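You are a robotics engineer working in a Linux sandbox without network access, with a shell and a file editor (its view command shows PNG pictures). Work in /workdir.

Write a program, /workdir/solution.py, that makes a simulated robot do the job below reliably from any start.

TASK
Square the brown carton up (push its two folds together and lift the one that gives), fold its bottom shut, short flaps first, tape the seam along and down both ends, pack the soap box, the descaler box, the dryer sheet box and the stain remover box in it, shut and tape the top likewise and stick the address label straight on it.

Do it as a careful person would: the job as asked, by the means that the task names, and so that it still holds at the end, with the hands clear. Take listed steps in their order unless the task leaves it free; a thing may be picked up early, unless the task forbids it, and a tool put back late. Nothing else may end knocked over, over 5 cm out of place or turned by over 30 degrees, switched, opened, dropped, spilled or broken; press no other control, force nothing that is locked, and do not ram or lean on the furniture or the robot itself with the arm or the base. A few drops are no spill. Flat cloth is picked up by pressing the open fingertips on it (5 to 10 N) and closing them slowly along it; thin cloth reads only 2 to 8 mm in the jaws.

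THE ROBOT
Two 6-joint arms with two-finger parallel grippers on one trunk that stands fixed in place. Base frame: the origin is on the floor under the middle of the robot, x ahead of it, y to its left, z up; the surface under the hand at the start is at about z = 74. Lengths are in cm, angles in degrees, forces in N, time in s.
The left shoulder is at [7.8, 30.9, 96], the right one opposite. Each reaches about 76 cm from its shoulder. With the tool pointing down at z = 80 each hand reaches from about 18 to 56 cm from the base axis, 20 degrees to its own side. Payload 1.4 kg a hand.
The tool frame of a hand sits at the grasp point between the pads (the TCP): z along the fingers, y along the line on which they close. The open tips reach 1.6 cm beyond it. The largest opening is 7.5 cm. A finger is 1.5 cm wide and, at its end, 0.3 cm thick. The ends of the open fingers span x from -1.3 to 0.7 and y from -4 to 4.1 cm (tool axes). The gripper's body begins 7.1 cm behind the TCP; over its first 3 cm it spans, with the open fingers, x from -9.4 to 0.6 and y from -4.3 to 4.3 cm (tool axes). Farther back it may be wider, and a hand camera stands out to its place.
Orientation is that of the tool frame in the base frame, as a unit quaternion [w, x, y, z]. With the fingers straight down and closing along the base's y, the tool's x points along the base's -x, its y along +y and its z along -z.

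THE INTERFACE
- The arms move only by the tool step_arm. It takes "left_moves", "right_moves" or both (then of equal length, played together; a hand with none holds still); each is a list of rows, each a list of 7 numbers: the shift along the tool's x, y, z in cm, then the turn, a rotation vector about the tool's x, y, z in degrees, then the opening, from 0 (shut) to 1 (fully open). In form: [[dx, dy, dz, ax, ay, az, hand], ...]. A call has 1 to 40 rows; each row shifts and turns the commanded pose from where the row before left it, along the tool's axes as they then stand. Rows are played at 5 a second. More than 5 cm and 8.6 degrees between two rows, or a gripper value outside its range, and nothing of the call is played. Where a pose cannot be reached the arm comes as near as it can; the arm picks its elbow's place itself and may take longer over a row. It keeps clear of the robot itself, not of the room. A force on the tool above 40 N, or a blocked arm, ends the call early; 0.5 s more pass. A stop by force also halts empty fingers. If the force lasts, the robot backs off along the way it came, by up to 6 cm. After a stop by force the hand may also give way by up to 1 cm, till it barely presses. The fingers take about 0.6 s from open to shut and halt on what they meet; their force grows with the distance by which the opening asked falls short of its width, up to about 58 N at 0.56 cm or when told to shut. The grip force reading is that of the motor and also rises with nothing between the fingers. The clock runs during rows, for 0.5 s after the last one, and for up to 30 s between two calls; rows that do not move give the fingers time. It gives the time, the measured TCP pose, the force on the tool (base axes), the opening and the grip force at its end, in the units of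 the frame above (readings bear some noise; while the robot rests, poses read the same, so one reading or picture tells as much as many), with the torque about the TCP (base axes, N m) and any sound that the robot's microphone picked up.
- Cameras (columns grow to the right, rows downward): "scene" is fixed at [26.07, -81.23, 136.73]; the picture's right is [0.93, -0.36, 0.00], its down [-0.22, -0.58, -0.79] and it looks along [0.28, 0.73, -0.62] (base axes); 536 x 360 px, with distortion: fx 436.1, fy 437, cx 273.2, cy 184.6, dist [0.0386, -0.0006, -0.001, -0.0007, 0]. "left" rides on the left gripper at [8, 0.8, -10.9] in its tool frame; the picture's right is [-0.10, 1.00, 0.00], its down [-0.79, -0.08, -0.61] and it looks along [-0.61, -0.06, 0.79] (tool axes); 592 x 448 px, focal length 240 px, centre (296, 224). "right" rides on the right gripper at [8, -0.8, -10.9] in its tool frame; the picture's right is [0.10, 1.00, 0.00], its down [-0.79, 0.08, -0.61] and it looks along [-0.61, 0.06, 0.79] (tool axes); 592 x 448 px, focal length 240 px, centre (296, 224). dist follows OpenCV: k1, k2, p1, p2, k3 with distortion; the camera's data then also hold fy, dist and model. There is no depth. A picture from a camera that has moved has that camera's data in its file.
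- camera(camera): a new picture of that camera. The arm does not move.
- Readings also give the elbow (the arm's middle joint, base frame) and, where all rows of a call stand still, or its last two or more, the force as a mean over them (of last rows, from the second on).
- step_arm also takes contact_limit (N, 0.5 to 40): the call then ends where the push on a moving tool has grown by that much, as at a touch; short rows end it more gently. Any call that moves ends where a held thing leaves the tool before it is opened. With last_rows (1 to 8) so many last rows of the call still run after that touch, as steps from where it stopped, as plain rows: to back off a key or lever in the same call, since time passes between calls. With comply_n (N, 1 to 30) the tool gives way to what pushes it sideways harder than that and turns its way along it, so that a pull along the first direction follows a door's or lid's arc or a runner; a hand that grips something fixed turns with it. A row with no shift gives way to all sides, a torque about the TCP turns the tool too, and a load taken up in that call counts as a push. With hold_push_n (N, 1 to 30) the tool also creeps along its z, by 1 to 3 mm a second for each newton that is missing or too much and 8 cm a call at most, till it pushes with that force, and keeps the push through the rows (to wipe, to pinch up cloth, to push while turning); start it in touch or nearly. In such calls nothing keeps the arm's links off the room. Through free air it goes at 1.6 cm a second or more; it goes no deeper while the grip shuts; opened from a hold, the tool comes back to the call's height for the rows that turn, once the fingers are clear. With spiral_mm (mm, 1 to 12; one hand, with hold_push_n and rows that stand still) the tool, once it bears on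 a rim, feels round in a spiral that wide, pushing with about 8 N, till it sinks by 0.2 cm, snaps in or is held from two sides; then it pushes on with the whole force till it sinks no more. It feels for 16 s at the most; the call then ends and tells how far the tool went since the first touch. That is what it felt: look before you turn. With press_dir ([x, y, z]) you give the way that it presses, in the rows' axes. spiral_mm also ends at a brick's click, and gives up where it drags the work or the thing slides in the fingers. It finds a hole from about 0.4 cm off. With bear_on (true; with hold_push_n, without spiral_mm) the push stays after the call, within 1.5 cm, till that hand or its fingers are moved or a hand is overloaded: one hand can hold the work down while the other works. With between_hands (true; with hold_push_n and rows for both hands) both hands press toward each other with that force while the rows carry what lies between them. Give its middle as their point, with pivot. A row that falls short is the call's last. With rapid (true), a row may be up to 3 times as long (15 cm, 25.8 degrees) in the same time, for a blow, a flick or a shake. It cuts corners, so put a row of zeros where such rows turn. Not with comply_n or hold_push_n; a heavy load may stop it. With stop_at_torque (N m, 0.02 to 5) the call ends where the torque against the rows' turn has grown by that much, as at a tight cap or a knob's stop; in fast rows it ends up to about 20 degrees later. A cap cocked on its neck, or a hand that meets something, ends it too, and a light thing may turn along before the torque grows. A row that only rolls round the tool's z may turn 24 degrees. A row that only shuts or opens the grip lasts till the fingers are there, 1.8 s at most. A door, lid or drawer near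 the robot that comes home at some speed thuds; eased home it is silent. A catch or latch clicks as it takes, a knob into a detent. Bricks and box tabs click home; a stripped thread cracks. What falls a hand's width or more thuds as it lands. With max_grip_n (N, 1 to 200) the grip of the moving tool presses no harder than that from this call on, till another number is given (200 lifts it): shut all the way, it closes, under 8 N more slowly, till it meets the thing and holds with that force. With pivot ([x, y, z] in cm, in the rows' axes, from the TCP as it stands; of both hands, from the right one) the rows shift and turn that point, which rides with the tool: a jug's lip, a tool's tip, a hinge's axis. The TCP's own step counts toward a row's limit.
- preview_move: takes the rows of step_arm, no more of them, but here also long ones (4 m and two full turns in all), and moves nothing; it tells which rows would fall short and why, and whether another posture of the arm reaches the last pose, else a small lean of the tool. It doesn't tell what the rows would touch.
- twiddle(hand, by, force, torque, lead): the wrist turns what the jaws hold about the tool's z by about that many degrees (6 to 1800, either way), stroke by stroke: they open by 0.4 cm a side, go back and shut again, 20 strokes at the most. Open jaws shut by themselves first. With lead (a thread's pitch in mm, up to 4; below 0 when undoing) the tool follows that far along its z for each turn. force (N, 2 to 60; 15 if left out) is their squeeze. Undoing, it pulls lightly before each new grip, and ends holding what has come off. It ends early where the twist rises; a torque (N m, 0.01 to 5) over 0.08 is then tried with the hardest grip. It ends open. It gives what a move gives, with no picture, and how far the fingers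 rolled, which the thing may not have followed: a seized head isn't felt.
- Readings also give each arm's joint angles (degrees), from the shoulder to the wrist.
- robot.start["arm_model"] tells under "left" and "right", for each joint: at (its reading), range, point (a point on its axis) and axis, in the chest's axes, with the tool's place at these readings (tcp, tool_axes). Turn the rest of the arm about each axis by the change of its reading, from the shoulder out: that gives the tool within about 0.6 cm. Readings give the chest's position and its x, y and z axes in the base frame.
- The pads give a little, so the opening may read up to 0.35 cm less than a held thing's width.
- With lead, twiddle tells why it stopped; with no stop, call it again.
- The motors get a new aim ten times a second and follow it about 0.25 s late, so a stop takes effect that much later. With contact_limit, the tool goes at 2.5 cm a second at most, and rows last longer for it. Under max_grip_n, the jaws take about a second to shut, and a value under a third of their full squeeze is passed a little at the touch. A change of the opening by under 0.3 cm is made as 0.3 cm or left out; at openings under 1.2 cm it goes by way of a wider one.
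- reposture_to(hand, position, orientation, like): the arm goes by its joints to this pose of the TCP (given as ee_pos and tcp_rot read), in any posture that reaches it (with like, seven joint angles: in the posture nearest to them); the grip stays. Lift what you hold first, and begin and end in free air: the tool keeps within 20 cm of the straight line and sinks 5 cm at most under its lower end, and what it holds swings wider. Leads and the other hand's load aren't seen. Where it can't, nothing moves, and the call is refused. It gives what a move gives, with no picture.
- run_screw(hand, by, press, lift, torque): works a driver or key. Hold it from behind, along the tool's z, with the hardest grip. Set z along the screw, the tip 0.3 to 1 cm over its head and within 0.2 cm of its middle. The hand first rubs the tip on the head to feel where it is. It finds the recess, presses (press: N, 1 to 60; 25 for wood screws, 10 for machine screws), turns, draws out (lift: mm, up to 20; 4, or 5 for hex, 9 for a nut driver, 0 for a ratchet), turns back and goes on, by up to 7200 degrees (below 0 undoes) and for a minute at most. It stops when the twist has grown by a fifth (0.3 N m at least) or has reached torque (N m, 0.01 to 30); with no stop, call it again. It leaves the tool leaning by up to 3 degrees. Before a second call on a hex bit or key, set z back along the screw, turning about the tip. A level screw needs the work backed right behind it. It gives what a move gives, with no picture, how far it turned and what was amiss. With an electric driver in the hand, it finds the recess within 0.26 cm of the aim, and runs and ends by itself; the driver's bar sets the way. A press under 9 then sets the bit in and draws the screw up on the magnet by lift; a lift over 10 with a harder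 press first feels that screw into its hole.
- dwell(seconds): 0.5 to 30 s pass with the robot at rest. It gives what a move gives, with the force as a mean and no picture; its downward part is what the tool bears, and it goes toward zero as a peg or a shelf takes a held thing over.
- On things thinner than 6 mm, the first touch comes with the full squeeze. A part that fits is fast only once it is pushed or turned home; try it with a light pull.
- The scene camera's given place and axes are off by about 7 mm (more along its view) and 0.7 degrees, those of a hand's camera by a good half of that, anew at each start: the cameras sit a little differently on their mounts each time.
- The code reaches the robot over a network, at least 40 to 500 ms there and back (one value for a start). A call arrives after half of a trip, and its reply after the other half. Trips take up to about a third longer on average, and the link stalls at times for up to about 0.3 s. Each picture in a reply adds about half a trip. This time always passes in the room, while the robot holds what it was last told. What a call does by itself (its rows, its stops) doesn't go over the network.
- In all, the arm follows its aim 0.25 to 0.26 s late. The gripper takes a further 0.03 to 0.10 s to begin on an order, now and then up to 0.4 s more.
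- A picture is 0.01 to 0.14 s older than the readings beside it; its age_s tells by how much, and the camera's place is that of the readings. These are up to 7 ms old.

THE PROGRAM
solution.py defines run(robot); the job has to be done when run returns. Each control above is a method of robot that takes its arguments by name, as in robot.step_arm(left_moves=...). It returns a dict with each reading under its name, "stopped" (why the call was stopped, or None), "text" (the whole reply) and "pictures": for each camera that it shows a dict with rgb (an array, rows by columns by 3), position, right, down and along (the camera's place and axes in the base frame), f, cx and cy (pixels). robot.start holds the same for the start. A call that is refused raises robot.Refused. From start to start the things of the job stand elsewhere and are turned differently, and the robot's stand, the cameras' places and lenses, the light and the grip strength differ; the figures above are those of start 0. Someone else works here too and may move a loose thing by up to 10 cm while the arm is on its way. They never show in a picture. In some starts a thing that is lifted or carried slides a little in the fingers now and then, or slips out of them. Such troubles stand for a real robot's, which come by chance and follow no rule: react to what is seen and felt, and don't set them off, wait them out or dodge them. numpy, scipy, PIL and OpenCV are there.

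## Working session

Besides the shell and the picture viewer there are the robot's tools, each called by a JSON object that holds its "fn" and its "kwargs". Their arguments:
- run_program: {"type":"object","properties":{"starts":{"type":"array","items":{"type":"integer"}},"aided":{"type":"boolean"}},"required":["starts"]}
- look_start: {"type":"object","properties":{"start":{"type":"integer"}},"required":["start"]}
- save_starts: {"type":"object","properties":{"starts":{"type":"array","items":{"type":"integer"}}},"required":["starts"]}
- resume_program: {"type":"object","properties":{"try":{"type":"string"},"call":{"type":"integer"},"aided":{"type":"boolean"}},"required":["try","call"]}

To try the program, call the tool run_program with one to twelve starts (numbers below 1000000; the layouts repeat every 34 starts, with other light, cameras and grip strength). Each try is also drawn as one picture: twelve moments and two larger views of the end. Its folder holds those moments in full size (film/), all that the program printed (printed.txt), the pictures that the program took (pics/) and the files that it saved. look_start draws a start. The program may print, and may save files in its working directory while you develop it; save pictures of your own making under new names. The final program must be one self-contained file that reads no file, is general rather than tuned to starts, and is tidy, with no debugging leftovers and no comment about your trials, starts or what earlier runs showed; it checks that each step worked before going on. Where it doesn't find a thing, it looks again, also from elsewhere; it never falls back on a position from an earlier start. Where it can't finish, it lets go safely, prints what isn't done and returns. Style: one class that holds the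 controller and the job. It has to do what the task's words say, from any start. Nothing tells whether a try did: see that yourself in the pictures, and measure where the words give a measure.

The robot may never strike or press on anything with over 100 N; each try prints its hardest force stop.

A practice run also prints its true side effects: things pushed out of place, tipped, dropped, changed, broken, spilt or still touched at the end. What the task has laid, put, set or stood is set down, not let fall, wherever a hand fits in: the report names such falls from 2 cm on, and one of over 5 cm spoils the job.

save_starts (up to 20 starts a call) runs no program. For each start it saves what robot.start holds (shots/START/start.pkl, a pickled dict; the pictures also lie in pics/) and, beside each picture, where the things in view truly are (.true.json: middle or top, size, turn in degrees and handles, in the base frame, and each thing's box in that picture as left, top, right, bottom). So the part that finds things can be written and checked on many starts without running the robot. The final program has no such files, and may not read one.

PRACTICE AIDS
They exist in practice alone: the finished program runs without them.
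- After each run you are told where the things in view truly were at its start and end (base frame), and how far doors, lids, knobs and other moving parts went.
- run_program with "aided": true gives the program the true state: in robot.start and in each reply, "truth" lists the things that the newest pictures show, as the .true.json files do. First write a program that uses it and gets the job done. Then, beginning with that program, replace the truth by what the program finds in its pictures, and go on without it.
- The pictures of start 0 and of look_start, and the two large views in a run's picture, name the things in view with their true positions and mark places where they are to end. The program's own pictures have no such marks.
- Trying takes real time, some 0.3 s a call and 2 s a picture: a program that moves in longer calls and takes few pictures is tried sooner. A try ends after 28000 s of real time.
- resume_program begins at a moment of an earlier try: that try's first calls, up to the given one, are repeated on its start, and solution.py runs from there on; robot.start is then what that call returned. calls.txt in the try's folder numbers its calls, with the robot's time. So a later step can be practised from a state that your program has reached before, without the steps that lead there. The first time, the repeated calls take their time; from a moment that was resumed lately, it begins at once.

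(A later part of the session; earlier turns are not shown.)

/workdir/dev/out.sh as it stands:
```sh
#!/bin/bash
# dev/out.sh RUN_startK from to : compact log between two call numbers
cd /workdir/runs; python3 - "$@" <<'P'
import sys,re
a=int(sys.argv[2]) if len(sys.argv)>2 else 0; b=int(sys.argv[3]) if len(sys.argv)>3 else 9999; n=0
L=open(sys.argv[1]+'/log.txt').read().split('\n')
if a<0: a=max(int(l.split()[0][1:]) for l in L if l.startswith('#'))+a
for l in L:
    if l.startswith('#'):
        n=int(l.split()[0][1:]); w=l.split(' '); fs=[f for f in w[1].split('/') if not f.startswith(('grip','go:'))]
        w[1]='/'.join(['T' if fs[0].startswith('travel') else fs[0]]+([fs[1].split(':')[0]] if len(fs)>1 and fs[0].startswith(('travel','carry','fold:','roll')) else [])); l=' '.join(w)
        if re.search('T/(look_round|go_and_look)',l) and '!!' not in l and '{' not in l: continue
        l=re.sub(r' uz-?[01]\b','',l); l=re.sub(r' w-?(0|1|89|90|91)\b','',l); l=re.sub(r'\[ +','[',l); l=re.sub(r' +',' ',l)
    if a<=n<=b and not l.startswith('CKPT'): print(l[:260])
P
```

View /workdir/tmp/m.png

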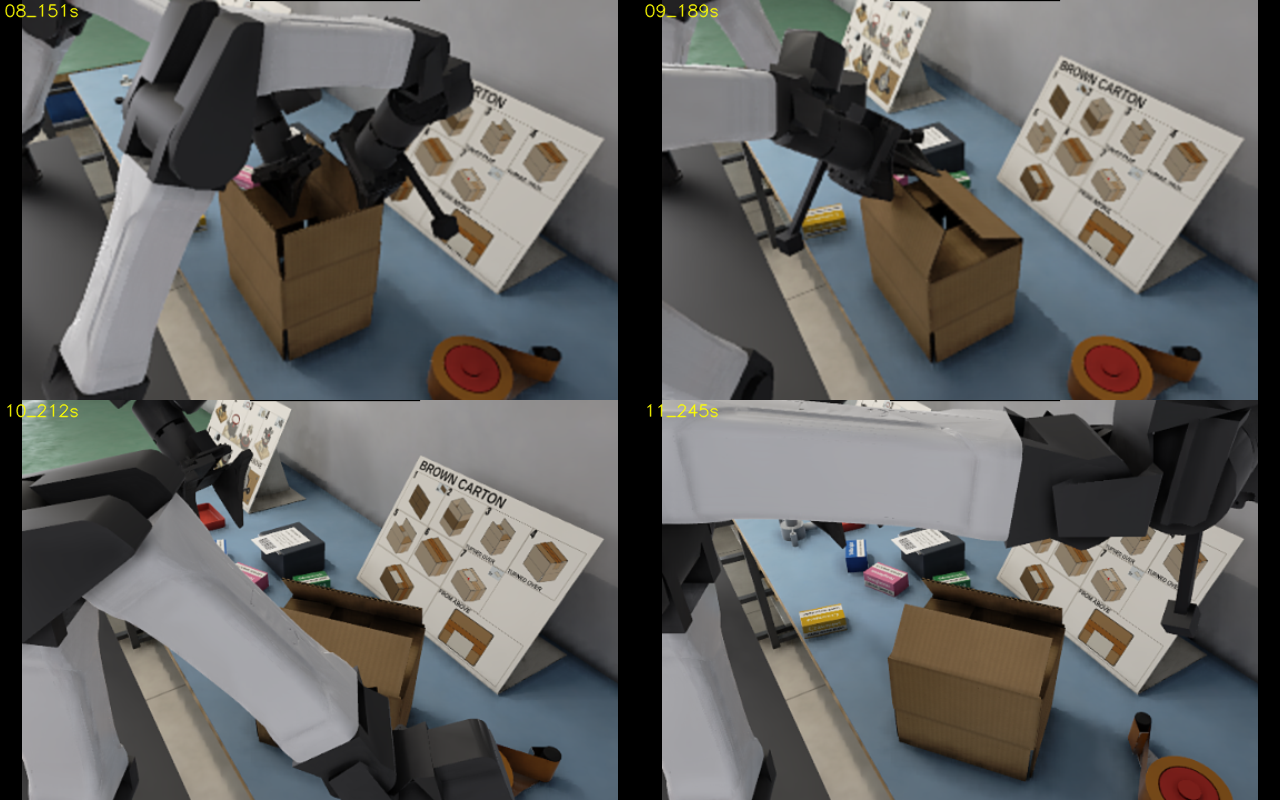

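```bash
cd /workdir; grep -n '^==\|CKPT' runs/073_start8/log.txt | grep CKPT | tr '\n' ' '; echo; n=$(grep 'CKPT fold_flaps2' runs/073_start8/log.txt | awk '{print $4}'); dev/out.sh 073_start8 $n $((n+112)) | cut -c1-175 | sed 's/\/fold_flaps//; s/\/fold_left_flap//'
```

```text
1:CKPT survey call 0 9:CKPT clear_space call 10 11:CKPT square_up call 10 48:CKPT bring_to_work_spot call 48 61:CKPT stand_up call 61 74:CKPT fold_flaps call 74 184:CKPT turn_for_taping call 147 193:CKPT tape_seam call 156 260:CKPT turn_over call 226 304:CKPT pack call 274 422:CKPT fold_flaps2 call 404 508:CKPT turn_for_taping2 call 458 517:CKPT tape_seam2 call 467 586:CKPT see_carton call 537 592:CKPT take_label call 542 601:CKPT stick_label call 551 614:CKPT return_gun call 562 623:CKPT end call 570 
#405 T/pinch_far_flap R[50.7 -29.7 93.8] e0.6 F4 g5.22 C[43.4 -19.6 79.2] y92 sk1 ft4 
#406 pinch_far_flap:1005 R[50.6 -25.8 87.7] e0.3 F1 g5.22 C[43.4 -19.6 79.2] y92 sk1 ft4 
#407 pinch_far_flap:1006 R[50.8 -25.8 87.6] e0.4 F2 g0.26 C[43.3 -19.6 79.2] y92 sk1 
#408 pinch_far_flap:1019 R[47.6 -18.4 87.7] e1.0 F3 g0.26 C[40. -12.2 79.2] y91 sk1 
#409 pinch_far_flap:1019 R[47. -17.9 87.7] e1.2 F1 g0.26 C[39.4 -11.7 79.2] y91 sk1 ft3 
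#410 pinch_far_flap:1024 R[47.2 -18. 87.7] e0.3 F2 g0.26 C[39.5 -11.7 79.3] y91 sk1 
   saw carton: moved [0.2 0.3 0. ] err [-0.1 -1.   0.1] yaw -1.1 skew 1.3 flaps [0.8 1.4] q0.88
#414 T L[43.5 4.2 91.2] e0.1 F1 g3.13 C[39.5 -11.7 79.3] y91 sk1 
#415 fold_left_flap:1063 L[44.8 -1.7 90.4] e0.3 F1 g0.00 C[39.5 -11.7 79.3] y91 sk1 
#416 fold:971 L[45. -2.8 90.5] e1.0 F3 g0.00 R[47.2 -17.9 87.7] e1.0 F2 g0.26 C[39.5 -11.7 79.2] y91 sk1 lt10 
       fold t10 a11 r6.4 f2.3
#417 fold:971 L[45.2 -3.1 89.4] e1.5 F4 g0.00 R[47.2 -17.9 87.7] e0.8 F2 g0.26 C[39.5 -11.8 79.2] y91 sk1 lt14 
       fold t21 a16 r5.4 f3.3
#418 fold:971 L[45. -3.7 89.5] e1.7 F5 g0.00 R[47.2 -17.9 87.7] e1.2 F2 g0.26 C[39.5 -11.8 79.2] y91 sk1 lt20 
       fold t26 a23 r5.6 f4.0
#419 fold:971 L[45.1 -4.8 89.3] e1.6 F5 g0.00 R[47.2 -17.9 87.7] e1.3 F2 g0.26 C[39.4 -11.8 79.2] y91 sk1 lt29 
       fold t33 a32 r5.9 f4.1
#420 fold:971 L[45.2 -6.2 88.3] e1.6 F4 g0.00 R[47.1 -17.9 87.6] e1.3 F4 g0.26 C[39.4 -11.8 79.2] y91 sk1 lt46 
       fold t50 a49 r5.9 f4.3
#421 fold:971 L[45.2 -7.1 87.2] e2.5 F5 g0.00 R[47.1 -18. 87.6] e1.2 F2 g0.26 C[39.4 -11.8 79.2] y91 sk1 lt60 
       fold t67 a62 r5.8 f5.3
#422 fold:971 L[44.8 -7.6 86. ] e3.8 F4 g0.00 R[47.1 -18.1 87.7] e1.2 F4 g0.26 C[39.4 -11.9 79.2] y92 sk1 lt76 
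       fold t80 a76 r5.6 f6.2
#423 fold:971 L[42.9 -7.9 83.8] e4.1 F4 g0.00 R[47.1 -18.2 87.6] e1.3 F4 g0.26 C[39.4 -11.9 79.2] y92 sk1 lt100 
       fold t94 a98 r5.6 f5.5
#424 fold:971 L[41.5 -7.2 81. ] e3.3 F4 g0.00 R[47.1 -18.3 87.6] e1.8 F3 g0.26 C[39.4 -11.9 79.2] y92 sk1 lt130 
       fold t116 a128 r5.7 f2.9
#425 fold_left_flap:1066 L[39.8 2. 91.2] e0.4 F2 g0.00 R[47.2 -18.1 87.6] e0.3 F2 g0.26 C[39.4 -11.9 79.2] y92 sk1 lt68 
#426 fold_flaps:1087 L[46.9 -5.5 88.6] e0.2 F1 g4.49 C[39.4 -11.9 79.2] y92 sk1 lt68 
#427 fold_flaps:1088 L[47.2 -5.6 88.9] e0.5 F2 g0.26 R[47.1 -18.1 87.6] e0.3 F1 g3.77 C[39.2 -12. 79.2] y92 sk1 lt68 
#428 fold_flaps:1096 R[42.3 -24.9 90. ] e0.3 F2 g0.00 C[39.2 -11.9 79.2] y92 sk1 lt68 
#429 fold:971 L[47.2 -5.7 88.9] e0.6 F1 g0.26 R[42.2 -23.1 90.1] e1.2 F2 g0.00 C[39.2 -12. 79.2] y92 sk1 lt68 rt10 
       fold t10 a9 r6.0 f2.6
#430 fold:971 L[47.2 -5.7 88.9] e0.6 F2 g0.26 R[42.6 -22.6 89.9] e1.7 F5 g0.00 C[39.2 -12. 79.2] y92 sk1 lt68 rt14 
       fold t19 a14 r5.8 f3.6
#431 fold:971 L[47.2 -5.7 88.9] e0.7 F3 g0.26 R[42.7 -22. 89.8] e2.0 F5 g0.00 C[39.2 -12. 79.2] y92 sk1 lt68 rt20 
       fold t24 a20 r5.9 f4.5
#432 fold:971 L[47.2 -5.7 88.9] e0.8 F3 g0.26 R[42.4 -21.3 89.5] e2.0 F5 g0.00 C[39.2 -11.9 79.2] y92 sk1 lt68 rt27 
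       fold t30 a28 r5.9 f4.9
#433 fold:971 L[47.2 -5.7 88.9] e0.8 F2 g0.26 R[42.4 -20.4 89.1] e2.0 F4 g0.00 C[39.2 -11.9 79.2] y92 sk1 lt68 rt36 
       fold t38 a38 r5.9 f5.1
#434 fold:971 L[47.1 -5.7 88.9] e1.6 F2 g0.26 R[42.2 -19.3 88.2] e2.6 F5 g0.00 C[39.2 -11.9 79.2] y92 sk1 lt68 rt49 
       fold t56 a51 r5.9 f5.9
#435 fold:971 L[47. -5.6 88.9] e1.6 F3 g0.26 R[41.8 -18.4 87.1] e3.5 F4 g0.00 C[39.1 -11.8 79.2] y92 sk1 lt68 rt63 
       fold t69 a65 r5.9 f6.9
#436 fold:971 L[47.1 -5.5 88.9] e1.7 F2 g0.26 R[40.2 -18.1 85.6] e3.7 F5 g0.00 C[39. -11.8 79.2] y92 sk1 lt68 rt80 
       fold t83 a79 r5.5 f7.6
#437 fold:971 L[47.2 -5.4 88.9] e2.0 F3 g0.26 R[37.1 -18. 83.1] e2.0 F4 g0.00 C[39. -11.8 79.2] y92 sk1 lt68 rt109 
       fold t97 a106 r5.3 f5.8
#438 fold:971 L[47.2 -5.4 88.9] e2.6 F5 g0.26 R[37.2 -18.1 81.3] e1.2 F3 g0.00 C[39. -11.8 79.2] y92 sk1 lt68 rt125 
       fold t112 a123 r5.8 f3.6
#439 fold_flaps:1117 L[46.1 -5.6 88.7] e2.6 F7 g0.29 C[39.3 -11.8 79.3] y95 sk-2 ft14 lt69 rt126 
       tipped 17
#440 fold_flaps:1123 R[40.4 -5.5 86. ] e6.3 F8 g0.00 C[39.3 -11.8 79.2] y95 sk-2 ft15 lt70 rt98 
#441 fold_flaps:1117 L[45.2 -5.1 89.6] e4.8 F14 g1.42 C[39.5 -11.4 79.7] y97 w94 sk-3 ft17 lt72 rt98 
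       tipped 40
#442 fold_flaps:1122 L[46. -5.2 88.7] e2.6 F4 g0.35 C[39.9 -11.5 79.2] y97 sk-3 ft18 lt73 rt98 
#443 fold_flaps:1123 R[38. -18.6 83. ] e1.1 F3 g0.00 C[40.1 -11.4 79.2] y96 sk-2 ft21 lt76 rt114 
#444 fold_flaps:1117 L[44.1 -5.9 89.9] e5.0 F15 g0.81 C[38.8 -11.9 80.2] y92 w96 sk-3 ft26 lt78 rt122 
       tipped 42
#445 fold_flaps:1122 L[45.8 -5.8 88.7] e2.7 F1 g0.26 C[39.4 -11.7 79.4] y93 sk-2 ft23 lt77 rt113 
#446 fold_flaps:1123 R[37.9 -8.5 82.5] e1.3 F2 g0.00 C[39.5 -11.7 79.2] y93 sk-2 ft23 lt108 rt92 
#447 fold_flaps:1117 L[44.3 -5.6 87.4] e2.6 F3 g0.26 C[39.4 -11.6 79.2] y92 sk-2 ft47 lt107 
       tipped 47
#448 fold_flaps:1127 R[37.3 -12.7 93.1] e0.1 F3 g0.00 C[39.4 -11.6 79.2] y92 sk-2 ft47 lt84 
#449 fold_flaps:1128 L[43.3 -5.7 86.4] e2.6 F3 g0.26 R[30.3 -10.8 91. ] e0.2 F1 g0.00 C[39.2 -11.4 79.2] y92 sk-2 ft63 lt87 
#450 fold:971 L[43.1 -5.8 86.5] e2.0 F5 g0.26 R[32.2 -11.2 90.2] e2.1 F5 g0.00 C[39.1 -11.4 79.2] y92 sk-2 bt8 ft64 lt87 
       fold t10 a11 r5.8 f3.8
#451 fold:971 L[43.4 -5.6 86.5] e2.0 F5 g0.26 R[32.7 -11.2 89.4] e2.5 F5 g0.00 C[39.5 -11.2 79.2] y92 sk-2 bt10 ft64 lt87 
       fold t21 a14 r5.0 f5.2
#452 fold:971 L[43.4 -5.6 86.5] e2.7 F6 g0.26 R[33.2 -10.9 89.8] e2.7 F7 g0.00 C[39.6 -11.2 79.2] y92 sk-2 bt14 ft64 lt88 
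       fold t24 a19 r5.5 f6.3
#453 fold:971 L[43.4 -5.6 86.5] e3.2 F5 g0.26 R[34. -11. 89.9] e2.5 F6 g0.00 C[39.6 -11.2 79.2] y92 sk-2 bt22 ft64 lt88 
       fold t29 a26 r5.8 f6.8
#454 fold:971 L[43.4 -5.6 86.5] e3.3 F5 g0.26 R[35. -10.9 89.6] e1.9 F6 g0.00 C[39.6 -11.2 79.2] y92 sk-2 bt31 ft64 lt88 
       fold t36 a36 r6.0 f6.9
#455 fold:971 L[43.9 -5.5 87. ] e3.9 F4 g0.26 R[36.3 -10.9 88.6] e1.4 F11 g0.00 C[39.6 -11.2 79.2] y92 sk-2 bt46 ft53 lt88 
       fold t54 a51 r6.1 f7.4
#456 fold:971 L[44.4 -5.4 87.6] e3.7 F3 g0.26 R[37.4 -10.8 86.8] e1.1 F7 g0.00 C[39.6 -11.2 79.2] y92 sk-2 bt70 ft43 rt88 
       fold t69 a71 r5.9 f7.0
#457 fold:971 L[44.6 -5.4 87.6] e2.4 F2 g0.26 R[37.7 -10.8 85.1] e2.4 F10 g0.00 C[39.6 -11.2 79.2] y92 sk-2 ft43 
       fold t88 a89 r5.6 f6.9
#458 fold_flaps:1131 L[45. -5.5 88. ] e0.4 F2 g0.26 R[31.5 -15.9 93.2] e0.2 F1 g0.00 C[39.7 -11.3 79.2] y92 sk-2 bt46 ft37 lt88 rt88 
== turn_for_taping
#459 T/turn_for_taping R[35.9 -41.2 98.9] e0.3 F2 g7.48 C[39.7 -11.3 79.2] y92 sk-2 bt46 ft37 lt88 rt88 
#460 turn_for_taping:1143 L[42.6 -12.1 88.1] e0.3 F2 g0.26 C[42.2 -19.5 79.2] y129 sk-2 bt46 ft36 lt88 rt88 
#461 turn_for_taping:1144 L[42.6 -12.1 88.1] e0.3 F1 g2.96 C[42.2 -19.5 79.2] y129 sk-2 bt46 ft36 lt88 rt88 
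#462 turn_for_taping:1145 L[36.8 -3.4 92.2] e0.3 F3 g2.96 C[42.2 -19.5 79.2] y129 sk-2 bt46 ft36 lt88 rt88 
   saw carton: moved [-1.   0.4  0. ] err [-0.2 -1.1  0.2] yaw -1.5 skew -0.8 flaps [35.4 48.7] q0.82
== tape_seam
#468 T/grasp_gun R[51.5 -53.6 84.7] e0.4 F6 g7.48 C[42.1 -19.5 79.2] y129 sk-2 bt46 ft36 lt88 rt88 
   saw gun moved [ 0.4 -0.1 -0.3] err [-1.1 -2.3 -0.7] q0.87
#471 grasp_gun:1169 R[54.5 -51.9 75.4] e0.6 F3 g7.48 C[42.2 -19.5 79.2] y129 sk-2 bt46 ft36 lt88 rt88 
#472 grasp_gun:1170 R[54.5 -51.8 75.3] e0.5 F2 g2.17 C[42.2 -19.5 79.2] y129 sk-2 bt46 ft36 lt88 rt88 
#473 take_gun:1225 R[54.6 -51.6 86.7] e3.3 F5 g2.17 C[42.2 -19.5 79.2] y129 sk-2 bt46 ft36 lt88 rt88 
#474 T/tape_seam R[53.9 -33.1 98.8] e3.3 F6 g2.17 C[42.2 -19.5 79.2] y129 sk-2 bt46 ft36 lt88 rt88 
#475 T/tape_seam L[37.1 -14.1 94.1] e0.2 F1 g7.51 C[42.2 -19.5 79.2] y129 sk-2 bt46 ft36 lt88 rt88 
#476 tape_seam:1261 L[37.1 -15.8 86. ] e10.7 F21 g3.54 C[42.4 -19.3 79.2] y128 sk-2 bt74 ft35 rt88 
   saw carton: moved [0.5 0.3 0. ] err [ 0.1 -1.   0.2] yaw -2.2 skew 0.6 flaps [90.  90.1] q0.67
#480 roll:1247/tape_seam R[51.8 -30.1 98.6] e3.7 F4 g2.17 C[42.4 -19.3 79.2] y128 sk-2 bt74 ft35 rt88 
#481 roll:1247/tape_seam R[51.1 -29.5 98.6] e4.1 F7 g2.17 C[42.4 -19.3 79.2] y128 sk-2 bt74 ft35 rt88 
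#482 roll:1247/tape_seam R[50.5 -28.4 99.7] e4.1 F10 g2.17 C[42.4 -19.3 79.2] y128 sk-2 bt74 ft35 rt88 
#483 roll:1247/tape_seam R[49.9 -27.3 101.3] e3.9 F8 g2.17 C[42.4 -19.3 79.2] y128 sk-2 bt74 ft35 rt88 
#484 roll:1247/tape_seam R[49.6 -26.8 102. ] e3.6 F4 g2.17 C[42.4 -19.3 79.2] y128 sk-2 bt74 ft34 rt88 
#485 roll:1247/tape_seam R[48.6 -25.4 104.6] e4.6 F5 g2.17 C[42.4 -19.3 79.2] y128 sk-2 bt74 ft33 rt88 
#486 roll:1247/tape_seam R[47.5 -24.1 105.6] e3.6 F4 g2.17 C[42.4 -19.3 79.2] y128 sk-2 bt74 ft32 rt88 
#487 roll:1247/tape_seam R[47. -23.8 105.5] e3.0 F4 g2.17 C[42.4 -19.3 79.2] y128 sk-2 bt74 ft32 rt88 
#488 roll:1247/tape_seam R[46.7 -23.5 105.3] e2.6 F3 g2.17 C[42.4 -19.3 79.2] y128 sk-2 bt75 ft32 rt88 
#489 roll:1247/tape_seam R[45.8 -22.8 105.5] e2.1 F2 g2.17 C[42.4 -19.3 79.2] y128 sk-2 bt75 ft32 rt88 
#490 roll:1247/tape_seam R[44.2 -20.4 105.4] e3.6 F4 g2.17 C[42.4 -19.3 79.2] y128 sk-2 bt75 ft32 rt88 
#491 roll:1247/tape_seam R[43. -18.6 105.4] e3.6 F5 g2.17 C[42.4 -19.3 79.2] y128 sk-2 bt75 ft32 rt88 
#492 tape_seam:1267 L[37.3 -16. 86.1] e11.1 F10 g3.51 C[42.4 -19.3 79.2] y128 sk-2 bt76 ft32 rt88 {'left hand out of reach, approached as far as the arm can': 'row 5 (row 5: t
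#493 T/tape_seam L[43.1 -10.3 87.1] e1.6 F4 g2.96 C[46.6 -16.6 79.2] y100 sk-2 ft31 
#494 tape_seam:1270 L[43.2 -10.2 86.2] e8.7 F20 g2.84 C[46.7 -16.7 79.2] y99 sk-2 ft30 
#495 roll:1247/tape_seam R[38. -11.8 102.8] e1.6 F3 g2.17 C[46.7 -16.7 79.2] y99 sk-2 ft30 
#496 roll:1247/tape_seam R[39.2 -12.5 102.9] e1.7 F3 g2.17 C[46.7 -16.7 79.2] y99 sk-2 ft30 
#497 roll:1247/tape_seam R[39.7 -13.1 103. ] e1.9 F4 g2.17 C[46.7 -16.7 79.2] y99 sk-2 ft30 
#498 roll:1247/tape_seam R[36.3 -9.1 101.5] e1.3 F3 g2.17 C[46.7 -16.7 79.2] y99 sk-2 ft30 
#499 roll:1247/tape_seam R[36.3 -8.9 101.4] e1.3 F3 g2.17 C[46.7 -16.7 79.2] y99 sk-2 ft30 
#500 roll:1247/tape_seam R[36.5 -8.6 101.3] e1.4 F3 g2.17 C[46.7 -16.7 79.2] y99 sk-2 ft30 
#501 roll:1247/tape_seam R[33.5 -4. 100.6] e1.2 F3 g2.17 C[46.7 -16.7 79.2] y99 sk-2 ft30 
#502 roll:1247/tape_seam R[31.9 -1.5 100.6] e0.9 F2 g2.17 C[46.7 -16.7 79.2] y99 sk-2 ft30 
#503 roll:1247/tape_seam R[30.2 0.7 100.2] e2.0 F4 g2.17 C[46.7 -16.7 79.2] y99 sk-2 ft30 
#504 roll:1247/tape_seam R[30.1 0.7 99.6] e0.6 F4 g2.17 C[46.7 -16.7 79.2] y99 sk-2 ft30 
#505 roll:1247/tape_seam R[30.1 0.7 99.6] e0.9 F6 g2.17 C[46.7 -16.7 79.2] y99 sk-2 ft30 
#506 roll:1247/tape_seam R[29.9 0.5 99.5] e1.9 F9 g2.17 C[46.7 -16.7 79.2] y99 sk-2 ft30 
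#507 roll:1247/tape_seam R[29.7 -0. 99.3] e5.6 F15 g2.17 C[46.7 -16.7 79.2] y99 sk-2 ft30 
#508 roll:1247/tape_seam R[29.6 -0.2 99.3] e5.7 F12 g2.17 C[46.7 -16.7 79.2] y99 sk-2 ft30 
#509 roll:1247/tape_seam R[29.3 -0.3 99.3] e5.7 F9 g2.17 C[46.7 -16.7 79.2] y99 sk-2 ft30 
#510 roll:1247/tape_seam R[29.1 -0.5 99.1] e6.5 F14 g2.17 C[46.7 -16.7 79.2] y99 sk-2 ft30 
#511 roll:1247/tape_seam R[29. -0.4 98.9] e6.6 F13 g2.17 C[46.7 -16.7 79.2] y99 sk-2 ft30 
#512 roll:1247/tape_seam R[28.8 -0.5 98.9] e6.6 F12 g2.17 C[46.7 -16.7 79.2] y99 sk-2 ft30 
#513 roll:1247/tape_seam R[28.6 -0.5 98.5] e7.4 F17 g2.17 C[46.7 -16.7 79.2] y99 sk-2 ft30 
#514 roll:1247/tape_seam R[28.5 -0.6 98.4] e7.3 F17 g2.17 C[46.7 -16.7 79.2] y99 sk-2 ft30 
#515 roll:1247/tape_seam R[28.5 -0.6 98.4] e7.3 F17 g2.17 C[46.7 -16.7 79.2] y99 sk-2 ft30 
#516 roll:1247/tape_seam R[28.2 -0.4 98. ] e8.0 F23 g2.17 C[46.6 -16.7 79.2] y99 sk-2 ft30 
```

```bash
cd /workdir; wc -l src/*.py dev/*.py
```

```text
   139 src/a_base.py
    35 src/b_things.py
   187 src/b_vision.py
   180 src/c_control.py
   236 src/d_vision.py
   835 src/e_job.py
     3 dev/build.py
    35 dev/calib.py
    24 dev/chroma.py
    27 dev/chroma2.py
   189 dev/ctl.py
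    23 dev/ctl0.py
    19 dev/dry.py
    13 dev/ed.py
    18 dev/ev.py
    22 dev/exp_flaps.py
    40 dev/exp_tape1.py
    25 dev/exp_tape2.py
    26 dev/exp_tape3.py
    33 dev/fast.py
    42 dev/fitcol.py
    26 dev/flipkin.py
    35 dev/hand.py
   227 dev/harness.py
  1612 dev/job.py
    62 dev/kin.py
    28 dev/layouts.py
     5 dev/mock.py
    18 dev/mont.py
    37 dev/nudge.py
    21 dev/rollerlog.py
    37 dev/tapekin.py
    47 dev/viz.py
    39 dev/vt.py
  4345 total
```

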